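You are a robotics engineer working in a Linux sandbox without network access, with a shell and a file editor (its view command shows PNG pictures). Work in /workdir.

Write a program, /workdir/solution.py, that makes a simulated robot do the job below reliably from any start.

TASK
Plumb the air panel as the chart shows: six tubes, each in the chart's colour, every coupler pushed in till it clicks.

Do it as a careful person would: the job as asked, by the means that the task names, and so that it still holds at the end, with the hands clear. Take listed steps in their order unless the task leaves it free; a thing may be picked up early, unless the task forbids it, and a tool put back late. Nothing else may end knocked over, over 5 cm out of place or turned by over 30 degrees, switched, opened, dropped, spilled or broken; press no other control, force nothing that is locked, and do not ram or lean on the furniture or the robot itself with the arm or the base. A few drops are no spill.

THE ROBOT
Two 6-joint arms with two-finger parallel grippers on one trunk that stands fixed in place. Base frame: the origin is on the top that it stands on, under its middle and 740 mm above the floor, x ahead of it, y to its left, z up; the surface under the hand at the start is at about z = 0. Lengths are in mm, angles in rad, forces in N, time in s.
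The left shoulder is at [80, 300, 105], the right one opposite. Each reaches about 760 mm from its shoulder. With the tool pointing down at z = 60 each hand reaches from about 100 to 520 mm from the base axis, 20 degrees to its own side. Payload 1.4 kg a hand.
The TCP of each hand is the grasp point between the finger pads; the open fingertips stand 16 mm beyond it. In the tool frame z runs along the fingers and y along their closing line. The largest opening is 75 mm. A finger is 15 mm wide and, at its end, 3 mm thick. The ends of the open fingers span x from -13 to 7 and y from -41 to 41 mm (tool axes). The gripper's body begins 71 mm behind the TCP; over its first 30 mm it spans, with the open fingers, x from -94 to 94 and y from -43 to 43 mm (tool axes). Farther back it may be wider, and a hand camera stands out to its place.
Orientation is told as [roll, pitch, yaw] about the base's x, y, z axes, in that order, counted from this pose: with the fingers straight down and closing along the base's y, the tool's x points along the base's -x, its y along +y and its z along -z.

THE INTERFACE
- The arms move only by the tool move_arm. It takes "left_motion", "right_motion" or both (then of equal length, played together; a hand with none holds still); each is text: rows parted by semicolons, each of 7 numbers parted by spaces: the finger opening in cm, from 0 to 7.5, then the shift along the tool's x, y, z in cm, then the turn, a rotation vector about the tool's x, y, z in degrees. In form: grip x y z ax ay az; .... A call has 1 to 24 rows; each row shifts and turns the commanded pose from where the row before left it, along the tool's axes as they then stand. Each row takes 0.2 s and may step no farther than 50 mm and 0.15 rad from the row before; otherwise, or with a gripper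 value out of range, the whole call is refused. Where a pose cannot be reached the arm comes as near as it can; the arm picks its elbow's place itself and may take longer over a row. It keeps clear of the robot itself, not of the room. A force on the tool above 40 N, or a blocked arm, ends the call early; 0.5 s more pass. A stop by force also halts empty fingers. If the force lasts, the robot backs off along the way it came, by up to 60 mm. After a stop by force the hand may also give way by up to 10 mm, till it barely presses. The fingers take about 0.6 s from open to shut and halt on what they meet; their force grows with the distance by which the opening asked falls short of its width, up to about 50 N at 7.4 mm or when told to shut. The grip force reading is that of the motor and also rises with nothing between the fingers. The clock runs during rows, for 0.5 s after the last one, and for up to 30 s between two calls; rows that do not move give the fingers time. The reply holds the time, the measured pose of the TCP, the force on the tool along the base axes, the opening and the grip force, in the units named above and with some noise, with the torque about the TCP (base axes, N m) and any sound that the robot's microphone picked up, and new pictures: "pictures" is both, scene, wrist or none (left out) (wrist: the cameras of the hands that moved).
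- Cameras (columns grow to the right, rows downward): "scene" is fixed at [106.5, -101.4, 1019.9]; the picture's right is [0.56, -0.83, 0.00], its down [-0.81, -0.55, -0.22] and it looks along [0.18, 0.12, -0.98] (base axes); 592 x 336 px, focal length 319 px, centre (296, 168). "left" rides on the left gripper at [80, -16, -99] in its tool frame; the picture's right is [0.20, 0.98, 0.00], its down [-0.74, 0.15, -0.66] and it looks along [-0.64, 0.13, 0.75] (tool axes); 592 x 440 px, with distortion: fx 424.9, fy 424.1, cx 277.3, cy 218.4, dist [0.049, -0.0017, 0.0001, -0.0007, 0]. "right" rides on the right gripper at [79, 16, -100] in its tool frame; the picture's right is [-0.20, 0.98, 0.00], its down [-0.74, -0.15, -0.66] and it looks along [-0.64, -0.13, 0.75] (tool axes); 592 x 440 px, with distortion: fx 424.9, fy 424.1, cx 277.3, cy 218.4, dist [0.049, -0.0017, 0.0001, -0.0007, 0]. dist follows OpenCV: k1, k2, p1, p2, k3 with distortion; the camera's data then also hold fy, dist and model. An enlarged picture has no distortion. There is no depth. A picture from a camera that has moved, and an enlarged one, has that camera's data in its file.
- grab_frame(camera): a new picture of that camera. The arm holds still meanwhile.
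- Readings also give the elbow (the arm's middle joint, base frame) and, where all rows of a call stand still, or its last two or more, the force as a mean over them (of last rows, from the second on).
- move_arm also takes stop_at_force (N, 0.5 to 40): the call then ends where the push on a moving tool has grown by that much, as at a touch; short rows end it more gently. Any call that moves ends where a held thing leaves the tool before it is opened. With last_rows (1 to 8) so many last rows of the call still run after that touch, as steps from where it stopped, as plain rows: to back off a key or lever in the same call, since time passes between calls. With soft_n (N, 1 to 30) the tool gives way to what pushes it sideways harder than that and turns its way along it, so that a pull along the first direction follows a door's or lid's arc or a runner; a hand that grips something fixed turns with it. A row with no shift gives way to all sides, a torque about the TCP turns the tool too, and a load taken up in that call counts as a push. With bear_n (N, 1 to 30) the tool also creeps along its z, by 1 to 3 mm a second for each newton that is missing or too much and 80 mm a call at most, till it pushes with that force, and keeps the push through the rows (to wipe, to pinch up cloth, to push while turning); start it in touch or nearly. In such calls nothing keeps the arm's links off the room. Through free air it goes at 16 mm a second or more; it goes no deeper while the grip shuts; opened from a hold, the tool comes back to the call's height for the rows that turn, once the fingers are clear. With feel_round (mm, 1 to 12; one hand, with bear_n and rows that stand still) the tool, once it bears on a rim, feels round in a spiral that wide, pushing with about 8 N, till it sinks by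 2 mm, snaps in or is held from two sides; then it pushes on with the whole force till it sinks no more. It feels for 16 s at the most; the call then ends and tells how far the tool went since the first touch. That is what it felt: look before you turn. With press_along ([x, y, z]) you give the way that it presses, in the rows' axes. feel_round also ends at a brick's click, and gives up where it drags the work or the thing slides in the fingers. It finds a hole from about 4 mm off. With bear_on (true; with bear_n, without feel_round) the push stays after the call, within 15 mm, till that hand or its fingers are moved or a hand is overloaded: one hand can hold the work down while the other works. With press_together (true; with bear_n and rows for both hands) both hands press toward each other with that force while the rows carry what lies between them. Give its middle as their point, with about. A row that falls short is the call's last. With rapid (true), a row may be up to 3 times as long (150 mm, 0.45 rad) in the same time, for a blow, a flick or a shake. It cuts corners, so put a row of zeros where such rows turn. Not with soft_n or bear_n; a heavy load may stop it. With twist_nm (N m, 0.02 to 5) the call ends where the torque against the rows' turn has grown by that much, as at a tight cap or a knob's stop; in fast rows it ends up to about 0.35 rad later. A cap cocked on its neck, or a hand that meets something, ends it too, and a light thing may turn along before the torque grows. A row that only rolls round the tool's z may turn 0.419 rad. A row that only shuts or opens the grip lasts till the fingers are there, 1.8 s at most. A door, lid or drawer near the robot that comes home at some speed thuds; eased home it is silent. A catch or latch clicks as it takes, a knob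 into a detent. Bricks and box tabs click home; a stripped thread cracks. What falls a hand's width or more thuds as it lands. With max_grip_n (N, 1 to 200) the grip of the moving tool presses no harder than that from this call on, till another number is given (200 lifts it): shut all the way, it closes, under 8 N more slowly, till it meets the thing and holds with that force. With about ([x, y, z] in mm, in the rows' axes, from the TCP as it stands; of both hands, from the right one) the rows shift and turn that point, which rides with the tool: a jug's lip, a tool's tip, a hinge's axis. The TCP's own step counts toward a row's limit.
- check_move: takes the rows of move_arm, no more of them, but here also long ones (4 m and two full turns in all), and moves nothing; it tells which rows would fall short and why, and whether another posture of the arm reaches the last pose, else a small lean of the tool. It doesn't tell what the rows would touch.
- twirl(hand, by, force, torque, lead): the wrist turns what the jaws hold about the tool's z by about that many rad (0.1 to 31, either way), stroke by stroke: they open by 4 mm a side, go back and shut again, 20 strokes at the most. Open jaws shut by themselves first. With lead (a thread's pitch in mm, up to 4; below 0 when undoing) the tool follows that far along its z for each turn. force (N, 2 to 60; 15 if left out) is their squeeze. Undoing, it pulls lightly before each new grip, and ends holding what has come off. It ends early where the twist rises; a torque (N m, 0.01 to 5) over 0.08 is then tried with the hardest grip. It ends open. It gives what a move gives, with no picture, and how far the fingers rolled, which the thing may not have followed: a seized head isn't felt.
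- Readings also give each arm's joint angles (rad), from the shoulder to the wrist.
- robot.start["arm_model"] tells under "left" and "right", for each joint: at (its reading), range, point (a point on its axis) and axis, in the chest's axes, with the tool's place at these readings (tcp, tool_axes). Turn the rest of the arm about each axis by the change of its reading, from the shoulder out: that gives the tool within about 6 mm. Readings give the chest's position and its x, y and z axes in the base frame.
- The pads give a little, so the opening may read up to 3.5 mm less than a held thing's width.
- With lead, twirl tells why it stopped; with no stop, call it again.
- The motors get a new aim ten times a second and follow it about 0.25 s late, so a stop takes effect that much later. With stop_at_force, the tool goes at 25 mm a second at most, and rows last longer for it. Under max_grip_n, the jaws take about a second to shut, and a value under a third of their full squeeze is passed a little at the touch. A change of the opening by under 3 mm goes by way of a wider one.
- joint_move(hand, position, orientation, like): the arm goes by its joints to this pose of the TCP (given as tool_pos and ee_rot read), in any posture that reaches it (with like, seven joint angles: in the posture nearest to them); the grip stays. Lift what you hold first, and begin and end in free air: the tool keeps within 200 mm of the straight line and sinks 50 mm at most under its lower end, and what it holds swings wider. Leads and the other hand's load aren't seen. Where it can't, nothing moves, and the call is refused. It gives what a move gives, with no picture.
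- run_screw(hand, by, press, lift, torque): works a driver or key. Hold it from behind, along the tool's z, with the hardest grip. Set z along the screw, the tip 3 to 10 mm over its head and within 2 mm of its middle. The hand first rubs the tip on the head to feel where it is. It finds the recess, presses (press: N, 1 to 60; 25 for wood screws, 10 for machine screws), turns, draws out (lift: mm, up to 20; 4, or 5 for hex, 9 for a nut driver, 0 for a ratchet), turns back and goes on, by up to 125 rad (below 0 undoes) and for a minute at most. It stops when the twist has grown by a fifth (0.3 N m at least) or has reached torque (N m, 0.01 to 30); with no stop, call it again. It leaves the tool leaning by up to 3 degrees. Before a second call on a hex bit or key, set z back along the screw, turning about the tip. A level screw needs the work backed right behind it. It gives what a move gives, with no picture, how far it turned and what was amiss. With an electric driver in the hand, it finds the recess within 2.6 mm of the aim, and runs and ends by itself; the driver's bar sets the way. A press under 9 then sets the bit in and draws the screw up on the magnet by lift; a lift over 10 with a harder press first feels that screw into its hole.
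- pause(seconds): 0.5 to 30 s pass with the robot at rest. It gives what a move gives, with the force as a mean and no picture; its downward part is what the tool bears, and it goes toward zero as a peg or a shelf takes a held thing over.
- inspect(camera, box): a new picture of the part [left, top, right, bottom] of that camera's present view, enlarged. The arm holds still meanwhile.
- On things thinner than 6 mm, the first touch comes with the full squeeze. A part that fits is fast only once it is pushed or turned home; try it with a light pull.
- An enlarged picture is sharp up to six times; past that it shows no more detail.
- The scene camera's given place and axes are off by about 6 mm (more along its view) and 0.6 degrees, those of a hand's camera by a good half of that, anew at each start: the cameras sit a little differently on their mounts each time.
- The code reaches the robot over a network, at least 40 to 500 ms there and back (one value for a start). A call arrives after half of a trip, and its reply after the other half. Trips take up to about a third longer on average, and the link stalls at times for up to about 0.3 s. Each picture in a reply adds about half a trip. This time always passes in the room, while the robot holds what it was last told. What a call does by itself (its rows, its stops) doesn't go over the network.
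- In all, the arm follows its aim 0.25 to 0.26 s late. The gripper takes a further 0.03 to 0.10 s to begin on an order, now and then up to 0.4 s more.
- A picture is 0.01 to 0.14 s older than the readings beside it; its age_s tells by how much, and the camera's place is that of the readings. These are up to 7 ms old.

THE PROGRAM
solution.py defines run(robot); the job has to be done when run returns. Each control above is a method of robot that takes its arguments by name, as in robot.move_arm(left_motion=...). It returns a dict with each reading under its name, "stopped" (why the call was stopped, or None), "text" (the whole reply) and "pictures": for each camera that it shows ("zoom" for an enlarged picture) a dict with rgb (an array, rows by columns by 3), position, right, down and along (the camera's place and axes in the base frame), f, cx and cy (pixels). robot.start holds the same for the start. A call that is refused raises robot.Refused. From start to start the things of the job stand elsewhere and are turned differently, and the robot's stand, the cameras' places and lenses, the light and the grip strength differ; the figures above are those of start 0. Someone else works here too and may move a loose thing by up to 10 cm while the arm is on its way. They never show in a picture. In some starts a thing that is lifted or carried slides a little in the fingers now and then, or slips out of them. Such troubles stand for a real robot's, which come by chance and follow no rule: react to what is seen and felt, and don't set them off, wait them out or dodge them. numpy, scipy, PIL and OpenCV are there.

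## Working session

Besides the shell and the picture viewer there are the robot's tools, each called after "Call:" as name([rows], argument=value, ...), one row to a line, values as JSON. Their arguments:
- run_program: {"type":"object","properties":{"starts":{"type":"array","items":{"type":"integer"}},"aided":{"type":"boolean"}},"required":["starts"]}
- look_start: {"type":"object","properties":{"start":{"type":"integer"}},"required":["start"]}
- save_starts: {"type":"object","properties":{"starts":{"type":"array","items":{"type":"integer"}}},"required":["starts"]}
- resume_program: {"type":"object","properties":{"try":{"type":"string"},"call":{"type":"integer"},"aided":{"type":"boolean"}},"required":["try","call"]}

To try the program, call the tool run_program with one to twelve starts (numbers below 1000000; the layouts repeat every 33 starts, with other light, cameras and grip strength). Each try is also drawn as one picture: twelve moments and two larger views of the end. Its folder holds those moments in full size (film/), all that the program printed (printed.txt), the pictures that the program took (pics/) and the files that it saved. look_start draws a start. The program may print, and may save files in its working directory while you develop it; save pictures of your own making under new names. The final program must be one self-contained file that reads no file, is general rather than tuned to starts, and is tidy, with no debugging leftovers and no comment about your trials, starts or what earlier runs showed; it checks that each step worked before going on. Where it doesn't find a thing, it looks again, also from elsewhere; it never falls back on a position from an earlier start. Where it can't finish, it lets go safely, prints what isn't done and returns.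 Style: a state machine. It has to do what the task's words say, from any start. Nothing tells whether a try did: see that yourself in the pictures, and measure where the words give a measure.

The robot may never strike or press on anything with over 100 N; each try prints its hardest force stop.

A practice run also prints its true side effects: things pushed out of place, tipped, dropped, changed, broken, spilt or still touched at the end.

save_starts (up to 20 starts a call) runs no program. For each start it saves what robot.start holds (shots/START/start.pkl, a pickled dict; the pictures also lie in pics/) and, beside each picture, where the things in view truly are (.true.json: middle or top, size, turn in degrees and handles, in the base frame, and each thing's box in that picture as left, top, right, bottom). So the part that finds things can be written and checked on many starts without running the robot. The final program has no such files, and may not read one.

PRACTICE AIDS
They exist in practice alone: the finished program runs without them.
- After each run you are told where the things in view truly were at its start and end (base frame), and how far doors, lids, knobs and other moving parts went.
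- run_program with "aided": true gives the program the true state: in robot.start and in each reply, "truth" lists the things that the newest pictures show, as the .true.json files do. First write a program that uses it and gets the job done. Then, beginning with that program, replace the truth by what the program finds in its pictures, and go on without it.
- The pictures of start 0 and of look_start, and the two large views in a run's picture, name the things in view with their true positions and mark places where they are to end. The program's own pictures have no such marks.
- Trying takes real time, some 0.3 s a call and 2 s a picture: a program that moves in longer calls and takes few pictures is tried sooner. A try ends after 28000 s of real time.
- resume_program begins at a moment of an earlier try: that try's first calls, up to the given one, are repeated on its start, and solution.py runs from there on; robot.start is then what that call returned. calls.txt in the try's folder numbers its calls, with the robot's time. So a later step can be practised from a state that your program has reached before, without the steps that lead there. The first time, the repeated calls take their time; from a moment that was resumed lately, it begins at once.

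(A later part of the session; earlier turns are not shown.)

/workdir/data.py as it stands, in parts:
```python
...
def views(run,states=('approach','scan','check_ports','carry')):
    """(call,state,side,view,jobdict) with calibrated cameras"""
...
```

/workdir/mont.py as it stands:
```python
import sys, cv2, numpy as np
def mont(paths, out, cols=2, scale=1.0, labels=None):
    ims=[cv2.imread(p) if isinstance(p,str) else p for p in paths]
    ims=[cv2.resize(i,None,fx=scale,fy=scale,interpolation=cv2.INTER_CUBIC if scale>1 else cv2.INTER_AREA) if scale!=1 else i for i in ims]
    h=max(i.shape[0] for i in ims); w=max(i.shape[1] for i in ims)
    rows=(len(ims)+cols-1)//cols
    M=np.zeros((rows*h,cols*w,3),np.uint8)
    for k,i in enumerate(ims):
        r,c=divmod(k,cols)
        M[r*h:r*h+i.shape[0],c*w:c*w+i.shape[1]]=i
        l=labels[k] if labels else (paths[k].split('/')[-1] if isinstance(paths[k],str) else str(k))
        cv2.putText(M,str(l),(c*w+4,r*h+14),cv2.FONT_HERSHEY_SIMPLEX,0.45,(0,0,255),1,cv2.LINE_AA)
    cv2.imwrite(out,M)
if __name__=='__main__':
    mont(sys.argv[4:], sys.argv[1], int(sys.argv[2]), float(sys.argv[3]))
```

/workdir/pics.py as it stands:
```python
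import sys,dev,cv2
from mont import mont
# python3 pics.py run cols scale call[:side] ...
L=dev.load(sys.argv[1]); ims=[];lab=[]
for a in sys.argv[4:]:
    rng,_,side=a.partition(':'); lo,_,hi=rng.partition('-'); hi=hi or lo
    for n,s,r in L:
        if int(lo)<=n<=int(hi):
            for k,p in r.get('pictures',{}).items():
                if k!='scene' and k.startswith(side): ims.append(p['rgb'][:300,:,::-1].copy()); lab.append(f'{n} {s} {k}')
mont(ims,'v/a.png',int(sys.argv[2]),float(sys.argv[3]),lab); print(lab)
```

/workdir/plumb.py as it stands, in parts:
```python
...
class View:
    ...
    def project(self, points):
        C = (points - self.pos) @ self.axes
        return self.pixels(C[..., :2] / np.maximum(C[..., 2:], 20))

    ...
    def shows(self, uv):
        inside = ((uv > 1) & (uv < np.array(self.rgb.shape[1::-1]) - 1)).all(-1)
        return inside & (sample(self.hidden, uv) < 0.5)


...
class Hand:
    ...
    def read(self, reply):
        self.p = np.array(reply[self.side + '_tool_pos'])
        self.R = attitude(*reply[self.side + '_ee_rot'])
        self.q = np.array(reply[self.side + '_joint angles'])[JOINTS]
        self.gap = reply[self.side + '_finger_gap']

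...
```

Call:
run_program(starts=[268,267,264,269,271,273,278,281,283,286], aided=true)

```text
start 268: the program ran to its end; ended at 554 s after 257 calls; force stops 0; side effects: none; picture: runs/032_start268/film.png
truly, at the start (base frame, mm): black air tube middle [285.0, 282.0, 4.0]; black coupler middle [379.0, 335.0, 7.0], turned -77.0 degrees; black coupler middle [395.0, 273.0, 7.0], turned -76.0 degrees; blue air tube middle [237.0, 194.0, 4.0]; blue coupler middle [345.0, 220.0, 7.0], turned -92.0 degrees; blue coupler middle [338.0, 157.0, 7.0], turned -95.0 degrees; yellow air tube middle [227.0, -11.0, 4.0]; yellow coupler middle [304.0, 67.0, 7.0], turned -62.0 degrees; yellow coupler middle [334.0, 11.0, 7.0], turned -62.0 degrees; blue air tube middle [295.0, 23.0, 11.0]; blue coupler middle [394.0, 67.0, 7.0], turned -86.0 degrees; blue coupler middle [399.0, 3.0, 7.0], turned -86.0 degrees; yellow air tube middle [288.0, -232.0, 4.0]; yellow coupler middle [379.0, -172.0, 7.0], turned -73.0 degrees; yellow coupler middle [397.0, -233.0, 7.0], turned -73.0 degrees; black air tube middle [213.0, -304.0, 4.0]
truly, at the end (base frame, mm): black air tube middle [344.0, 195.0, 25.0]; black coupler middle [435.0, 300.0, 40.0], turned -90.0 degrees; black coupler middle [435.0, 90.0, 39.0], turned -90.0 degrees; blue air tube middle [339.0, 135.0, 23.0]; blue coupler middle [435.0, 220.0, 40.0], turned -90.0 degrees; blue coupler middle [435.0, 50.0, 40.0], turned -90.0 degrees; yellow air tube middle [337.0, 84.0, 20.0]; yellow coupler middle [433.0, 170.0, 39.0], turned -89.0 degrees; yellow coupler middle [435.0, 10.0, 40.0], turned -90.0 degrees; blue air tube middle [337.0, -113.0, 27.0]; blue coupler middle [435.0, -30.0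, 40.0], turned -90.0 degrees; blue coupler middle [435.0, -190.0, 40.0], turned -89.0 degrees; yellow air tube middle [339.0, -154.0, 21.0]; yellow coupler middle [435.0, -70.0, 40.0], turned -90.0 degrees; yellow coupler middle [435.0, -240.0, 40.0], turned -90.0 degrees; black air tube middle [344.0, -214.0, 27.0]
RESULT plugged 12 tries [2.  1.  1.  3.  1.  3.  2.1 2.  1.  2.  2.  1. ] calls 257 t 554.0 cpu 68

start 267: the program ran to its end; ended at 413 s after 233 calls; force stops 0; side effects: none; picture: runs/032_start267/film.png
truly, at the start (base frame, mm): black air tube middle [302.0, 306.0, 4.0]; black coupler middle [408.0, 329.0, 7.0], turned -95.0 degrees; black coupler middle [403.0, 265.0, 7.0], turned -95.0 degrees; blue air tube middle [265.0, 168.0, 4.0]; blue coupler middle [374.0, 162.0, 7.0], turned -110.0 degrees; blue coupler middle [352.0, 102.0, 7.0], turned -110.0 degrees; yellow air tube middle [237.0, 35.0, 4.0]; yellow coupler middle [346.0, 44.0, 7.0], turned -103.0 degrees; yellow coupler middle [332.0, -19.0, 7.0], turned -103.0 degrees; blue air tube middle [279.0, -99.0, 4.0]; blue coupler middle [380.0, -59.0, 7.0], turned -85.0 degrees; blue coupler middle [386.0, -122.0, 7.0], turned -85.0 degrees; yellow air tube middle [223.0, -254.0, 4.0]; yellow coupler middle [330.0, -234.0, 7.0], turned -97.0 degrees; yellow coupler middle [323.0, -298.0, 7.0], turned -97.0 degrees; black air tube middle [286.0, -423.0, 4.0]
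truly, at the end (base frame, mm): black air tube middle [344.0, 145.0, 28.0]; black coupler middle [435.0, 250.0, 40.0], turned -90.0 degrees; black coupler middle [435.0, 40.0, 40.0], turned -90.0 degrees; blue air tube middle [339.0, 86.0, 21.0]; blue coupler middle [435.0, 170.0, 40.0], turned -90.0 degrees; blue coupler middle [435.0, 0.0, 40.0], turned -90.0 degrees; yellow air tube middle [337.0, 39.0, 23.0]; yellow coupler middle [435.0, 120.0, 40.0], turned -89.0 degrees; yellow coupler middle [435.0, -40.0, 40.0], turned -90.0 degrees; blue air tube middle [338.0, -160.0, 21.0]; blue coupler middle [435.0, -80.0, 40.0], turned -90.0 degrees; blue coupler middle [435.0, -240.0, 40.0], turned -90.0 degrees; yellow air tube middle [339.0, -205.0, 23.0]; yellow coupler middle [435.0, -120.0, 40.0], turned -90.0 degrees; yellow coupler middle [435.0, -290.0, 40.0], turned -90.0 degrees; black air tube middle [344.0, -264.0, 26.0]
RESULT plugged 12 tries [6. 1. 2. 1. 3. 1. 1. 1. 1. 1. 1. 1.] calls 233 t 413.3 cpu 48

start 264: the program ran to its end; ended at 647 s after 341 calls; force stops 0; side effects: none; picture: runs/032_start264/film.png
truly, at the start (base frame, mm): black air tube middle [247.0, 371.0, 4.0]; black coupler middle [356.0, 369.0, 7.0], turned -108.0 degrees; black coupler middle [337.0, 308.0, 7.0], turned -108.0 degrees; blue air tube middle [179.0, 155.0, 6.0]; blue coupler middle [285.0, 186.0, 7.0], turned -90.0 degrees; blue coupler middle [281.0, 122.0, 8.0], turned -90.0 degrees; yellow air tube middle [272.0, 102.0, 4.0]; yellow coupler middle [380.0, 117.0, 7.0], turned -100.0 degrees; yellow coupler middle [370.0, 54.0, 7.0], turned -99.0 degrees; blue air tube middle [226.0, -80.0, 4.0]; blue coupler middle [328.0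, -41.0, 7.0], turned -86.0 degrees; blue coupler middle [333.0, -104.0, 7.0], turned -86.0 degrees; yellow air tube middle [271.0, -228.0, 7.0]; yellow coupler middle [368.0, -184.0, 7.0], turned -83.0 degrees; yellow coupler middle [376.0, -248.0, 7.0], turned -83.0 degrees; black air tube middle [201.0, -239.0, 4.0]
truly, at the end (base frame, mm): black air tube middle [344.0, 195.0, 26.0]; black coupler middle [435.0, 300.0, 40.0], turned -90.0 degrees; black coupler middle [435.0, 90.0, 40.0], turned -90.0 degrees; blue air tube middle [339.0, 135.0, 23.0]; blue coupler middle [435.0, 220.0, 40.0], turned -90.0 degrees; blue coupler middle [435.0, 50.0, 40.0], turned -90.0 degrees; yellow air tube middle [338.0, 91.0, 21.0]; yellow coupler middle [435.0, 170.0, 40.0], turned -90.0 degrees; yellow coupler middle [435.0, 10.0, 40.0], turned -90.0 degrees; blue air tube middle [338.0, -109.0, 21.0]; blue coupler middle [435.0, -30.0, 40.0], turned -90.0 degrees; blue coupler middle [435.0, -190.0, 40.0], turned -91.0 degrees; yellow air tube middle [340.0, -155.0, 24.0]; yellow coupler middle [435.0, -70.0, 40.0], turned -90.0 degrees; yellow coupler middle [435.0, -240.0, 40.0], turned -90.0 degrees; black air tube middle [344.0, -214.0, 27.0]
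RESULT plugged 12 tries [ 1.   3.   1.  11.   1.1  2.   2.   1.   1.   2.   1.   2. ] calls 341 t 647.2 cpu 97

start 269: the program ran to its end; ended at 608 s after 344 calls; force stops 0; side effects: none; picture: runs/032_start269/film.png
truly, at the start (base frame, mm): black air tube middle [275.0, 324.0, 4.0]; black coupler middle [371.0, 377.0, 7.0], turned -78.0 degrees; black coupler middle [384.0, 315.0, 7.0], turned -78.0 degrees; blue air tube middle [178.0, 112.0, 5.0]; blue coupler middle [286.0, 132.0, 7.0], turned -97.0 degrees; blue coupler middle [276.0, 68.0, 8.0], turned -96.0 degrees; yellow air tube middle [288.0, 68.0, 4.0]; yellow coupler middle [387.0, 115.0, 7.0], turned -82.0 degrees; yellow coupler middle [396.0, 51.0, 7.0], turned -82.0 degrees; blue air tube middle [289.0, -88.0, 4.0]; blue coupler middle [396.0, -65.0, 7.0], turned -95.0 degrees; blue coupler middle [391.0, -128.0, 7.0], turned -95.0 degrees; yellow air tube middle [215.0, -236.0, 4.0]; yellow coupler middle [278.0, -148.0, 7.0], turned -53.0 degrees; yellow coupler middle [317.0, -199.0, 7.0], turned -53.0 degrees; black air tube middle [287.0, -395.0, 4.0]
truly, at the end (base frame, mm): black air tube middle [344.0, 192.0, 25.0]; black coupler middle [434.0, 300.0, 40.0], turned -89.0 degrees; black coupler middle [435.0, 90.0, 40.0], turned -89.0 degrees; blue air tube middle [340.0, 125.0, 23.0]; blue coupler middle [435.0, 220.0, 40.0], turned -90.0 degrees; blue coupler middle [435.0, 50.0, 40.0], turned -91.0 degrees; yellow air tube middle [340.0, 105.0, 21.0]; yellow coupler middle [435.0, 170.0, 40.0], turned -90.0 degrees; yellow coupler middle [435.0, 10.0, 40.0], turned -91.0 degrees; blue air tube middle [338.0, -110.0, 21.0]; blue coupler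 middle [435.0, -30.0, 40.0], turned -90.0 degrees; blue coupler middle [435.0, -190.0, 40.0], turned -90.0 degrees; yellow air tube middle [339.0, -155.0, 24.0]; yellow coupler middle [435.0, -70.0, 40.0], turned -90.0 degrees; yellow coupler middle [435.0, -240.0, 40.0], turned -90.0 degrees; black air tube middle [344.0, -214.0, 26.0]
RESULT plugged 12 tries [1.  4.2 1.  5.  3.  3.  2.  2.  1.  1.  1.  1. ] calls 344 t 608.4 cpu 86

start 271: the program ran to its end; ended at 537 s after 285 calls; force stops 0; side effects: none; picture: runs/032_start271/film.png
truly, at the start (base frame, mm): black air tube middle [264.0, 231.0, 7.0]; black coupler middle [331.0, 306.0, 7.0], turned -66.0 degrees; black coupler middle [379.0, 258.0, 8.0], turned -64.0 degrees; blue air tube middle [292.0, 197.0, 4.0]; blue coupler middle [404.0, 185.0, 7.0], turned -114.0 degrees; blue coupler middle [372.0, 127.0, 7.0], turned -108.0 degrees; yellow air tube middle [275.0, -91.0, 6.0]; yellow coupler middle [374.0, -58.0, 7.0], turned -90.0 degrees; yellow coupler middle [384.0, -121.0, 7.0], turned -92.0 degrees; blue air tube middle [270.0, -125.0, 4.0]; blue coupler middle [376.0, -90.0, 7.0], turned -89.0 degrees; blue coupler middle [373.0, -154.0, 7.0], turned -89.0 degrees; yellow air tube middle [259.0, -230.0, 4.0]; yellow coupler middle [368.0, -234.0, 7.0], turned -109.0 degrees; yellow coupler middle [347.0, -295.0, 7.0], turned -109.0 degrees; black air tube middle [256.0, -347.0, 4.0]
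truly, at the end (base frame, mm): black air tube middle [346.0, 132.0, 26.0]; black coupler middle [434.0, 250.0, 40.0], turned -89.0 degrees; black coupler middle [435.0, 40.0, 40.0], turned -91.0 degrees; blue air tube middle [340.0, 101.0, 28.0]; blue coupler middle [435.0, 170.0, 40.0], turned -90.0 degrees; blue coupler middle [433.0, 1.0, 40.0], turned -92.0 degrees; yellow air tube middle [338.0, 41.0, 21.0]; yellow coupler middle [435.0, 120.0, 40.0], turned -90.0 degrees; yellow coupler middle [435.0, -40.0, 40.0], turned -90.0 degrees; blue air tube middle [337.0, -159.0, 23.0]; blue coupler middle [435.0, -80.0, 40.0], turned -90.0 degrees; blue coupler middle [435.0, -240.0, 40.0], turned -90.0 degrees; yellow air tube middle [339.0, -206.0, 21.0]; yellow coupler middle [435.0, -120.0, 40.0], turned -90.0 degrees; yellow coupler middle [435.0, -290.0, 40.0], turned -90.0 degrees; black air tube middle [344.0, -264.0, 27.0]
RESULT plugged 12 tries [1. 3. 1. 1. 8. 2. 1. 2. 1. 1. 1. 1.] calls 285 t 537.3 cpu 70

start 273: the program ran to its end; ended at 376 s after 216 calls; force stops 0; side effects: none; picture: runs/032_start273/film.png
truly, at the start (base frame, mm): black air tube middle [238.0, 340.0, 4.0]; black coupler middle [346.0, 356.0, 7.0], turned -99.0 degrees; black coupler middle [336.0, 292.0, 7.0], turned -99.0 degrees; blue air tube middle [234.0, 194.0, 4.0]; blue coupler middle [329.0, 247.0, 7.0], turned -78.0 degrees; blue coupler middle [343.0, 185.0, 7.0], turned -78.0 degrees; yellow air tube middle [253.0, 86.0, 4.0]; yellow coupler middle [360.0, 110.0, 7.0], turned -94.0 degrees; yellow coupler middle [355.0, 46.0, 7.0], turned -94.0 degrees; blue air tube middle [297.0, -12.0, 4.0]; blue coupler middle [404.0, 11.0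, 7.0], turned -95.0 degrees; blue coupler middle [398.0, -53.0, 7.0], turned -95.0 degrees; yellow air tube middle [174.0, -49.0, 5.0]; yellow coupler middle [277.0, -14.0, 8.0], turned -89.0 degrees; yellow coupler middle [281.0, -78.0, 7.0], turned -89.0 degrees; black air tube middle [290.0, -287.0, 4.0]
truly, at the end (base frame, mm): black air tube middle [344.0, 245.0, 27.0]; black coupler middle [435.0, 350.0, 40.0], turned -90.0 degrees; black coupler middle [435.0, 140.0, 40.0], turned -90.0 degrees; blue air tube middle [338.0, 185.0, 21.0]; blue coupler middle [434.0, 270.0, 40.0], turned -90.0 degrees; blue coupler middle [434.0, 100.0, 40.0], turned -90.0 degrees; yellow air tube middle [337.0, 141.0, 24.0]; yellow coupler middle [435.0, 220.0, 40.0], turned -91.0 degrees; yellow coupler middle [435.0, 60.0, 40.0], turned -90.0 degrees; blue air tube middle [350.0, -89.0, 24.0]; blue coupler middle [435.0, 20.0, 40.0], turned -89.0 degrees; blue coupler middle [434.0, -140.0, 40.0], turned -90.0 degrees; yellow air tube middle [339.0, -105.0, 21.0]; yellow coupler middle [435.0, -20.0, 40.0], turned -90.0 degrees; yellow coupler middle [435.0, -190.0, 40.0], turned -91.0 degrees; black air tube middle [344.0, -164.0, 25.0]
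RESULT plugged 12 tries [1.  1.  1.  4.  1.  1.  1.  1.  1.  1.  2.1 2. ] calls 216 t 375.7 cpu 44

start 278: the program ran to its end; ended at 616 s after 361 calls; force stops 0; side effects: none; picture: runs/032_start278/film.png
truly, at the start (base frame, mm): black air tube middle [244.0, 358.0, 4.0]; black coupler middle [352.0, 344.0, 7.0], turned -115.0 degrees; black coupler middle [326.0, 285.0, 7.0], turned -115.0 degrees; blue air tube middle [192.0, 143.0, 4.0]; blue coupler middle [292.0, 186.0, 7.0], turned -84.0 degrees; blue coupler middle [299.0, 123.0, 7.0], turned -84.0 degrees; yellow air tube middle [302.0, 82.0, 4.0]; yellow coupler middle [402.0, 133.0, 7.0], turned -87.0 degrees; yellow coupler middle [406.0, 69.0, 7.0], turned -87.0 degrees; blue air tube middle [261.0, -66.0, 4.0]; blue coupler middle [366.0, -36.0, 7.0], turned -91.0 degrees; blue coupler middle [365.0, -100.0, 7.0], turned -91.0 degrees; yellow air tube middle [238.0, -253.0, 4.0]; yellow coupler middle [311.0, -173.0, 7.0], turned -59.0 degrees; yellow coupler middle [344.0, -228.0, 7.0], turned -59.0 degrees; black air tube middle [294.0, -256.0, 11.0]
truly, at the end (base frame, mm): black air tube middle [344.0, 195.0, 27.0]; black coupler middle [435.0, 300.0, 40.0], turned -90.0 degrees; black coupler middle [435.0, 90.0, 40.0], turned -90.0 degrees; blue air tube middle [338.0, 135.0, 23.0]; blue coupler middle [434.0, 220.0, 40.0], turned -90.0 degrees; blue coupler middle [435.0, 50.0, 40.0], turned -90.0 degrees; yellow air tube middle [339.0, 83.0, 21.0]; yellow coupler middle [435.0, 170.0, 40.0], turned -90.0 degrees; yellow coupler middle [435.0, 10.0, 40.0], turned -90.0 degrees; blue air tube middle [338.0, -110.0, 20.0]; blue coupler middle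 [435.0, -30.0, 40.0], turned -90.0 degrees; blue coupler middle [435.0, -190.0, 40.0], turned -90.0 degrees; yellow air tube middle [339.0, -155.0, 24.0]; yellow coupler middle [435.0, -70.0, 40.0], turned -90.0 degrees; yellow coupler middle [435.0, -240.0, 40.0], turned -90.0 degrees; black air tube middle [317.0, -264.0, 22.0]
RESULT plugged 11 tries [ 1.  1.  3.  1.  2.  1.  1.  1. 13.  3.  1.  1.] calls 361 t 615.5 cpu 108

start 281: the program ran to its end; ended at 355 s after 199 calls; force stops 0; side effects: none; picture: runs/032_start281/film.png
truly, at the start (base frame, mm): black air tube middle [275.0, 234.0, 4.0]; black coupler middle [346.0, 316.0, 7.0], turned -57.0 degrees; black coupler middle [381.0, 263.0, 7.0], turned -59.0 degrees; blue air tube middle [224.0, 144.0, 6.0]; blue coupler middle [313.0, 195.0, 7.0], turned -80.0 degrees; blue coupler middle [337.0, 144.0, 7.0], turned -77.0 degrees; yellow air tube middle [298.0, 69.0, 4.0]; yellow coupler middle [405.0, 91.0, 7.0], turned -95.0 degrees; yellow coupler middle [399.0, 28.0, 7.0], turned -95.0 degrees; blue air tube middle [282.0, -102.0, 4.0]; blue coupler middle [387.0, -71.0, 7.0], turned -90.0 degrees; blue coupler middle [387.0, -135.0, 7.0], turned -90.0 degrees; yellow air tube middle [220.0, -129.0, 6.0]; yellow coupler middle [322.0, -89.0, 7.0], turned -86.0 degrees; yellow coupler middle [326.0, -153.0, 7.0], turned -87.0 degrees; black air tube middle [293.0, -288.0, 4.0]
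truly, at the end (base frame, mm): black air tube middle [344.0, 194.0, 27.0]; black coupler middle [435.0, 300.0, 40.0], turned -90.0 degrees; black coupler middle [435.0, 90.0, 40.0], turned -90.0 degrees; blue air tube middle [339.0, 134.0, 21.0]; blue coupler middle [435.0, 220.0, 40.0], turned -90.0 degrees; blue coupler middle [434.0, 50.0, 39.0], turned -90.0 degrees; yellow air tube middle [337.0, 91.0, 23.0]; yellow coupler middle [435.0, 170.0, 40.0], turned -90.0 degrees; yellow coupler middle [435.0, 10.0, 40.0], turned -90.0 degrees; blue air tube middle [343.0, -130.0, 22.0]; blue coupler middle [435.0, -30.0, 40.0], turned -90.0 degrees; blue coupler middle [435.0, -190.0, 40.0], turned -89.0 degrees; yellow air tube middle [340.0, -148.0, 23.0]; yellow coupler middle [435.0, -70.0, 40.0], turned -90.0 degrees; yellow coupler middle [435.0, -240.0, 40.0], turned -90.0 degrees; black air tube middle [343.0, -215.0, 27.0]
RESULT plugged 12 tries [1. 1. 1. 1. 1. 3. 1. 1. 1. 1. 1. 3.] calls 199 t 355.4 cpu 37

start 283: the program ran to its end; ended at 529 s after 291 calls; force stops 0; side effects: none; picture: runs/032_start283/film.png
truly, at the start (base frame, mm): black air tube middle [241.0, 263.0, 5.0]; black coupler middle [316.0, 343.0, 7.0], turned -60.0 degrees; black coupler middle [346.0, 287.0, 7.0], turned -61.0 degrees; blue air tube middle [252.0, 205.0, 6.0]; blue coupler middle [356.0, 238.0, 8.0], turned -89.0 degrees; blue coupler middle [356.0, 175.0, 7.0], turned -89.0 degrees; yellow air tube middle [225.0, 53.0, 6.0]; yellow coupler middle [331.0, 77.0, 7.0], turned -95.0 degrees; yellow coupler middle [326.0, 13.0, 8.0], turned -94.0 degrees; blue air tube middle [303.0, -10.0, 4.0]; blue coupler middle [409.0, 18.0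, 7.0], turned -92.0 degrees; blue coupler middle [406.0, -46.0, 7.0], turned -92.0 degrees; yellow air tube middle [274.0, -168.0, 4.0]; yellow coupler middle [380.0, -140.0, 7.0], turned -93.0 degrees; yellow coupler middle [377.0, -204.0, 7.0], turned -93.0 degrees; black air tube middle [297.0, -333.0, 4.0]
truly, at the end (base frame, mm): black air tube middle [346.0, 190.0, 37.0]; black coupler middle [435.0, 300.0, 40.0], turned -89.0 degrees; black coupler middle [435.0, 90.0, 40.0], turned -90.0 degrees; blue air tube middle [352.0, 128.0, 31.0]; blue coupler middle [435.0, 220.0, 40.0], turned -89.0 degrees; blue coupler middle [435.0, 50.0, 40.0], turned -90.0 degrees; yellow air tube middle [338.0, 90.0, 21.0]; yellow coupler middle [435.0, 170.0, 40.0], turned -90.0 degrees; yellow coupler middle [435.0, 10.0, 40.0], turned -90.0 degrees; blue air tube middle [337.0, -110.0, 23.0]; blue coupler middle [435.0, -30.0, 40.0], turned -90.0 degrees; blue coupler middle [435.0, -190.0, 40.0], turned -91.0 degrees; yellow air tube middle [339.0, -154.0, 21.0]; yellow coupler middle [435.0, -70.0, 40.0], turned -90.0 degrees; yellow coupler middle [435.0, -240.0, 40.0], turned -90.0 degrees; black air tube middle [344.0, -214.0, 27.0]
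RESULT plugged 12 tries [1. 6. 5. 1. 1. 3. 1. 1. 1. 1. 3. 1.] calls 291 t 529.0 cpu 80

start 286: the program ran to its end; ended at 476 s after 255 calls; force stops 0; side effects: none; picture: runs/032_start286/film.png
truly, at the start (base frame, mm): black air tube middle [233.0, 302.0, 4.0]; black coupler middle [342.0, 309.0, 7.0], turned -103.0 degrees; black coupler middle [327.0, 246.0, 7.0], turned -103.0 degrees; blue air tube middle [214.0, 102.0, 6.0]; blue coupler middle [274.0, 182.0, 7.0], turned -64.0 degrees; blue coupler middle [332.0, 128.0, 7.0], turned -63.0 degrees; yellow air tube middle [231.0, 74.0, 6.0]; yellow coupler middle [345.0, 51.0, 7.0], turned -112.0 degrees; yellow coupler middle [305.0, 11.0, 7.0], turned -107.0 degrees; blue air tube middle [267.0, -85.0, 4.0]; blue coupler middle [369.0, -46.0, 7.0], turned -86.0 degrees; blue coupler middle [373.0, -110.0, 7.0], turned -86.0 degrees; yellow air tube middle [150.0, -91.0, 5.0]; yellow coupler middle [258.0, -84.0, 8.0], turned -104.0 degrees; yellow coupler middle [245.0, -146.0, 7.0], turned -104.0 degrees; black air tube middle [276.0, -321.0, 4.0]
truly, at the end (base frame, mm): black air tube middle [344.0, 195.0, 26.0]; black coupler middle [435.0, 300.0, 40.0], turned -90.0 degrees; black coupler middle [435.0, 90.0, 40.0], turned -90.0 degrees; blue air tube middle [338.0, 135.0, 23.0]; blue coupler middle [435.0, 220.0, 40.0], turned -90.0 degrees; blue coupler middle [435.0, 50.0, 40.0], turned -90.0 degrees; yellow air tube middle [338.0, 91.0, 21.0]; yellow coupler middle [435.0, 170.0, 40.0], turned -90.0 degrees; yellow coupler middle [435.0, 10.0, 40.0], turned -90.0 degrees; blue air tube middle [338.0, -110.0, 21.0]; blue coupler middle [435.0, -30.0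, 40.0], turned -90.0 degrees; blue coupler middle [435.0, -190.0, 40.0], turned -90.0 degrees; yellow air tube middle [339.0, -155.0, 23.0]; yellow coupler middle [435.0, -70.0, 40.0], turned -90.0 degrees; yellow coupler middle [435.0, -240.0, 40.0], turned -90.0 degrees; black air tube middle [344.0, -215.0, 26.0]
RESULT plugged 12 tries [1.  1.  1.  1.  1.  3.  5.  2.1 1.  1.  1.  3. ] calls 255 t 475.6 cpu 59
```

```bash
cd /workdir && grep -c DROP runs/032*/log.txt | tr '\n' ' '; echo; grep -n "TUG" runs/032*/log.txt | cut -c9-; ALL=1 python3 brief.py 032_start278 | sed -n '/\] X/,$p' | sed -E 's/( stock [^s]*)+( stock [^s]*)$/\2/' | cut -c1-260 | grep -v "let_go$" | tail -42
```

```text
runs/032_start264/log.txt:13 runs/032_start267/log.txt:6 runs/032_start268/log.txt:8 runs/032_start269/log.txt:8 runs/032_start271/log.txt:9 runs/032_start273/log.txt:4 runs/032_start278/log.txt:6 runs/032_start281/log.txt:4 runs/032_start283/log.txt:10 runs/032_start286/log.txt:8 
_start264/log.txt:254:   TUG [360. 133.] -36 0.01 (-0.47, 0) (-7, -35) True 0.0
_start264/log.txt:329:   TUG [392. 128.] -45 0.0 (-0.47, 0) (0, 21) True 0.0
_start264/log.txt:362:   TUG [350. 166.] -40 0.0 (-0.47, 0) (7, 35) True 0.0
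_start267/log.txt:241:   TUG [368. 196.] 47 0.0 (-0.47, 0) (0, -7) True 4.2
_start269/log.txt:219:   TUG [348. 146.] 43 0.02 (-0.47, 0) (-21, -14) False 0.0
_start269/log.txt:349:   TUG [383. 235.] 43 0.0 (-0.47, 0) (14, -7) True 4.1
_start271/log.txt:206:   TUG [377.  38.] -27 0.0 (-0.47, 0) (0, -28) True 4.0
_start271/log.txt:297:   TUG [357.  88.] -36 0.02 (-0.47, 0) (21, 21) True 0.0
_start273/log.txt:176:   TUG [347. 177.] -35 0.0 (-0.47, 0) (0, 7) True 0.0
_start283/log.txt:111:   TUG [334. 144.] 30 0.0 (-0.47, 0) (-14, 0) True 4.0
_start283/log.txt:241:   TUG [352. 206.] 30 0.0 (-0.47, 0) (0, -7) True 3.9
_start286/log.txt:117:   TUG [355. -50.] 21 0.0 (-0.47, 0) (-7, 21) True 3.6
[147 t=277] X H406,-261/-24(0.88,0.0) G(-7,0,0) z1.1 g12.9 DROP 1.5 [380. -167. 84.] 0.0 LOST 0.0
[157 t=290] scan stock al329,358/-21 al305,298/-20 ar435,-179/3(0.58,0.01) ar377,-320/-30
[163 t=303] IN H377,-319/-32(0.94,0.0) G z1.1 g12.9 s0.5 P14:15,1,1 snap OK
[174 t=323] X none none~ none~
[180 t=327] scan stock al329,358/-21 al305,298/-20 ar432,-178/5(0.63,0.00)
[186 t=340] X none none~ none~
[193 t=347] scan stock al328,358/-21 al305,298/-20 ar434,-178/3(0.59,0.01)
[199 t=359] P H305,296/-21(0.93,0.0) G z-0. g12.9 s-0.5 P14:18,3,0 snap OK
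[209 t=378] OUT H328,328/61 H329,329/66(0.92,0.0) G z1.1 g12.9 s0.5 P14:14,0,0 snap OK
[221 t=400] tug
[227 t=409] scan stock stock stock ar434,-178/3(0.61,0.01)
[233 t=420] X none none~ none~
[240 t=427] scan stock stock stock ar428,-180/0(0.52,0.00)
[249 t=445] X none none~ none~
[256 t=451] scan stock stock stock stock ar434,-178/3(0.58,0.01)
[262 t=463] tug
[268 t=472] scan stock ar436,-178/2(0.61,0.02)
[274 t=484] X none none~ none~
[281 t=491] scan stock stock stock stock ar429,-180/-1(0.53,0.00)
[290 t=507] X none none~ none~
[297 t=513] scan stock stock stock stock ar434,-178/3(0.58,0.01)
[303 t=525] tug
[309 t=534] scan stock stock stock ar435,-178/3(0.62,0.01)
[315 t=544] X none none~ none~
[322 t=551] scan stock stock stock ar437,-156/12(0.56,0.11)
[327 t=560] X
[327 t=560] tug
[333 t=569] scan stock stock stock stock ar435,-178/2(0.58,0.01)
[339 t=580] X none none~ none~
[346 t=588] scan stock stock stock stock ar434,-178/3(0.61,0.01)
[352 t=598] check_ports
[354 t=601] scan stock stock stock ar430,-178/6(0.61,0.00)
[360 t=612] finish
[361 t=616] report
Not done: the black tube is not plugged into X.
```

```bash
cd /workdir && grep -n "bits" runs/032_start278/log.txt | cut -c1-200; python3 pics.py 032_start278 3 1.0 222-227:right 235-240:right | tail -1
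```

```text
269:   bits []
302:   bits []
335:   bits []
355:   bits []
['222 tug right', '223 tug right', '224 tug right', '225 tug right', '226 tug right', '227 tug right', '236 approach right', '238 approach right', '240 approach right']
```

View /workdir/v/a.png

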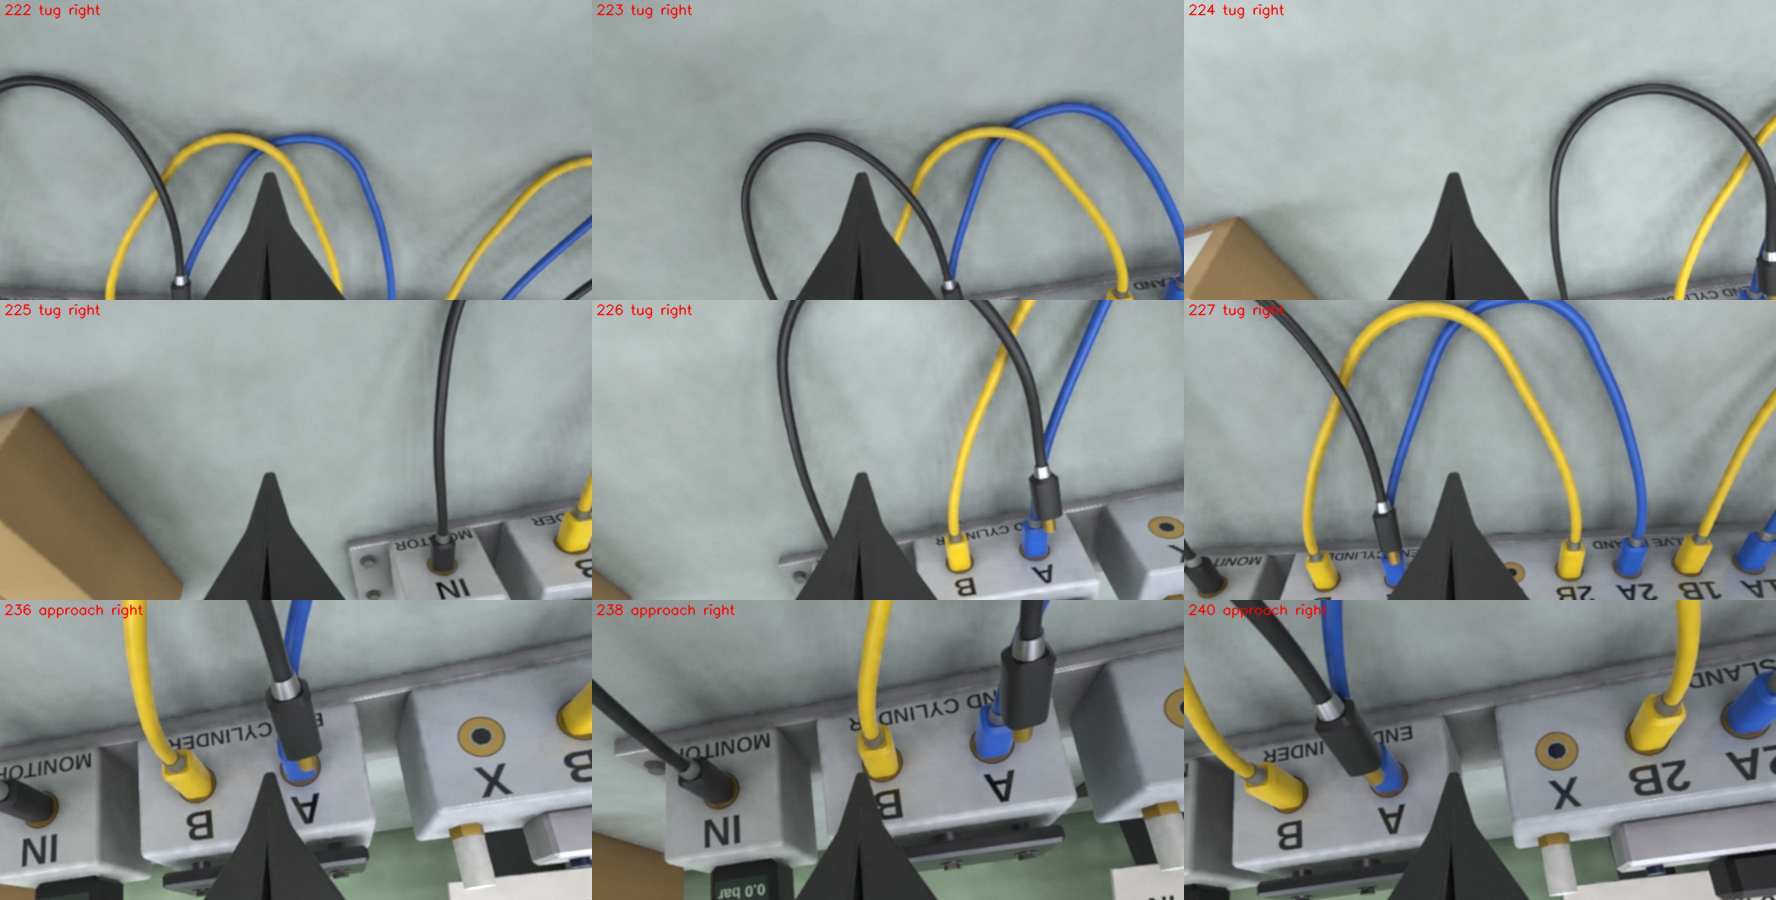

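```bash
cd /workdir && ALL=1 python3 brief.py 032_start264 | sed -n '/\] P /,$p' | sed -E 's/( stock [^s]*)+( stock [^s]*)$/\2/' | cut -c1-200 | grep -v "let_go$" | tail -34; grep -n "bits" runs/032_start264/log.txt | cut -c1-420;  cat > a_.py <<'E'
import sys,data,plumb,numpy as np,cv2,re,dev,ast
from plumb import *
from mont import mont
ims=[];lab=[]
for run,k in (('032_start264',0),('032_start264',1),('032_start273',0),('032_start271',1)):
    txt=open(f'runs/{run}/log.txt').read()
    n0,bits,tug=re.findall(r'\[(\d+) t=\d+\] tug \n   bits (.*)\n   TUG \[(.*?)\]',txt)[k]; n0=int(n0); bits=ast.literal_eval(bits); g=np.array(tug.split(),float)
    V=[(n,v) for n,s,side,v,d,t in data.views(run,('tug',)) if n0<n<=n0+6 and v.shows(v.project(np.array([[*g,3.5]])))[0]]
    print(run,n0,g,[(n,v.pos.round().astype(int).tolist()) for n,v in V])
    for n,v in (V[0],V[len(V)//2],V[-1]):
        im=v.rgb[:300,:,::-1].copy()
        for b in bits: cv2.circle(im,tuple(v.project(np.array([[b[0],b[1],3.5]]))[0].astype(int)),2,(0,255,0),-1)
        cv2.circle(im,tuple(v.project(np.array([[*g,3.5]]))[0].astype(int)),5,(0,0,255),1); ims.append(im); lab.append(run[4:]+' %d'%n)
mont(ims,'v/a.png',3,1.0,lab)
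E
python3 a_.py
```

```text
[157 t=325] P H348,309/-17(0.91,0.0) G z-0.5 g12.8 DROP 0.6 [337. 314. 55.] 0.0 LOST 0.0
[164 t=336] scan stock al368,370/-14 al346,307/-15 ar307,-211/3(0.71,0.13) ar319,-223/15(0.73,0.18)
[167 t=342] OUT H369,371/-17(0.92,0.0) G z-0.6 g12.8 s-0.5 P14:16,0,1 snap OK
[177 t=362] P H426,281/15(0.73,0.01) H426,280/16 G(-42,7,0) z2.4 g12.8 DROP 2.0 [391. 90. 85.] 0.0 LOST 0.0
[188 t=379] scan stock al402,101/-39 ar307,-210/2(0.73,0.11) ar319,-223/15(0.74,0.20)
[191 t=384] P H403,101/-40(0.73,0.0)(-0.6,0)dip14 G z-0.9 g12.8 DROP 0.3 [393. 107. 41.] 0.0 LOST 0.0
[198 t=398] scan stock al408,104/-41 ar307,-210/2(0.72,0.11) ar319,-223/15(0.74,0.19)
[201 t=403] tug TUG [360. 133.] -36 0.01  (-7, -35) True 0.0
[214 t=425] scan stock al417,113/-65 ar306,-211/3(0.71,0.12) ar319,-223/15(0.74,0.20)
[217 t=430] X H308,-210/0(0.71,0.24) G(-35,14,-23) z0.7 g12.8 s-1.0 P14:16,0,0 snap OK
[228 t=451] IN H328,-234/-52(0.96,0.0) H329,-233/-57(0.93,0.21) G(0,-14,0) z0.3 g12.8 DROP 2.6 [388. -322. 63.] 0.0 LOST 0.0
[239 t=469] scan stock al416,112/-63 ar402,-316/-51
[242 t=475] IN H404,-319/-54(0.95,0.0) G z-0.5 g12.8 s-1.0 P14:16,0,1 snap OK
[251 t=494] P H413,111/-57(0.7,0.01)(-0.6,0)dip13 G z-0.6 g12.8 DROP 2.0 [389. 90. 84.] 0.0 LOST 0.0
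[259 t=509] scan stock al404,100/-39
[262 t=514] P H406,99/-40(0.73,0.0)(-0.6,0)dip13 G z0.2 g12.8 DROP 0.6 [398. 108. 57.] 0.0 LOST 0.0
[270 t=527] scan stock al411,106/-62
[273 t=532] tug TUG [392. 128.] -45 0.0  (0, 21) True 0.0
[286 t=553] scan stock al394,98/-40
[289 t=558] P H395,97/-41(0.78,0.0)(-0.6,0)dip12 G(-7,-7,0) z0.5 g12.8 DROP 2.4 [386. 89. 71.] 0.0 LOST 0.0
[298 t=573] scan stock al399,93/-42
[301 t=578] P H400,92/-43(0.77,0.0)(-0.6,0)dip11 G z-0. g12.8 DROP 1.0 [392. 102. 81.] 0.0 LOST 0.0
[308 t=590] scan stock al403,101/-42
[311 t=595] tug TUG [350. 166.] -40 0.0  (7, 35) True 0.0
[325 t=617] scan stock al398,102/-32(0.76,0.00)
[328 t=622] P H401,102/-34(0.78,0.0)(-0.6,0)dip11 G z0.3 g12.8 s-3.0 P14:14,0,1 snap OK
[338 t=641] check_ports
[340 t=645] finish
[341 t=647] report
253:   bits [(282, 213, -76, 0.01), (286, 202, -59, 0.01), (292, 194, -48, 0.0), (300, 186, -44, 0.0), (308, 178, -43, 0.04), (317, 170, -43, 0.25), (326, 161, -44, 0.01), (340, 149, -35, 0.18), (347, 143, -39, 0.26), (354, 138, -39, 0.12), (360, 133, -36, 0.01), (371, 125, -30, 0.0), (384, 118, -29, 0.02)]
328:   bits [(284, 224, -75, 0.01), (288, 215, -60, 0.02), (292, 208, -49, 0.01), (309, 194, -33, 0.0), (328, 184, -27, 0.16), (338, 177, -32, 0.16), (347, 171, -38, 0.01), (354, 166, -37, 0.01), (361, 160, -37, 0.12), (392, 128, -45, 0.0)]
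361:   bits [(284, 221, -63, 0.02), (288, 213, -54, 0.01), (296, 203, -39, 0.01), (322, 186, -29, 0.11), (332, 180, -36, 0.24), (340, 174, -37, 0.11), (350, 166, -40, 0.0), (358, 160, -40, 0.11), (365, 153, -42, 0.27)]
032_start264 201 [360. 133.] [(202, [150, -146, 231]), (202, [144, 146, 238]), (203, [137, 184, 236]), (206, [211, 244, 223]), (207, [208, 133, 227])]
032_start264 273 [392. 128.] [(274, [151, -142, 232]), (275, [135, 184, 233]), (278, [209, 241, 227])]
032_start273 141 [347. 177.] [(142, [144, 140, 236]), (143, [135, 180, 237]), (146, [211, 241, 229]), (147, [208, 129, 228])]
032_start271 253 [357.  88.] [(254, [148, -145, 235]), (254, [154, 141, 230]), (255, [145, 179, 229]), (259, [219, 130, 221])]
```

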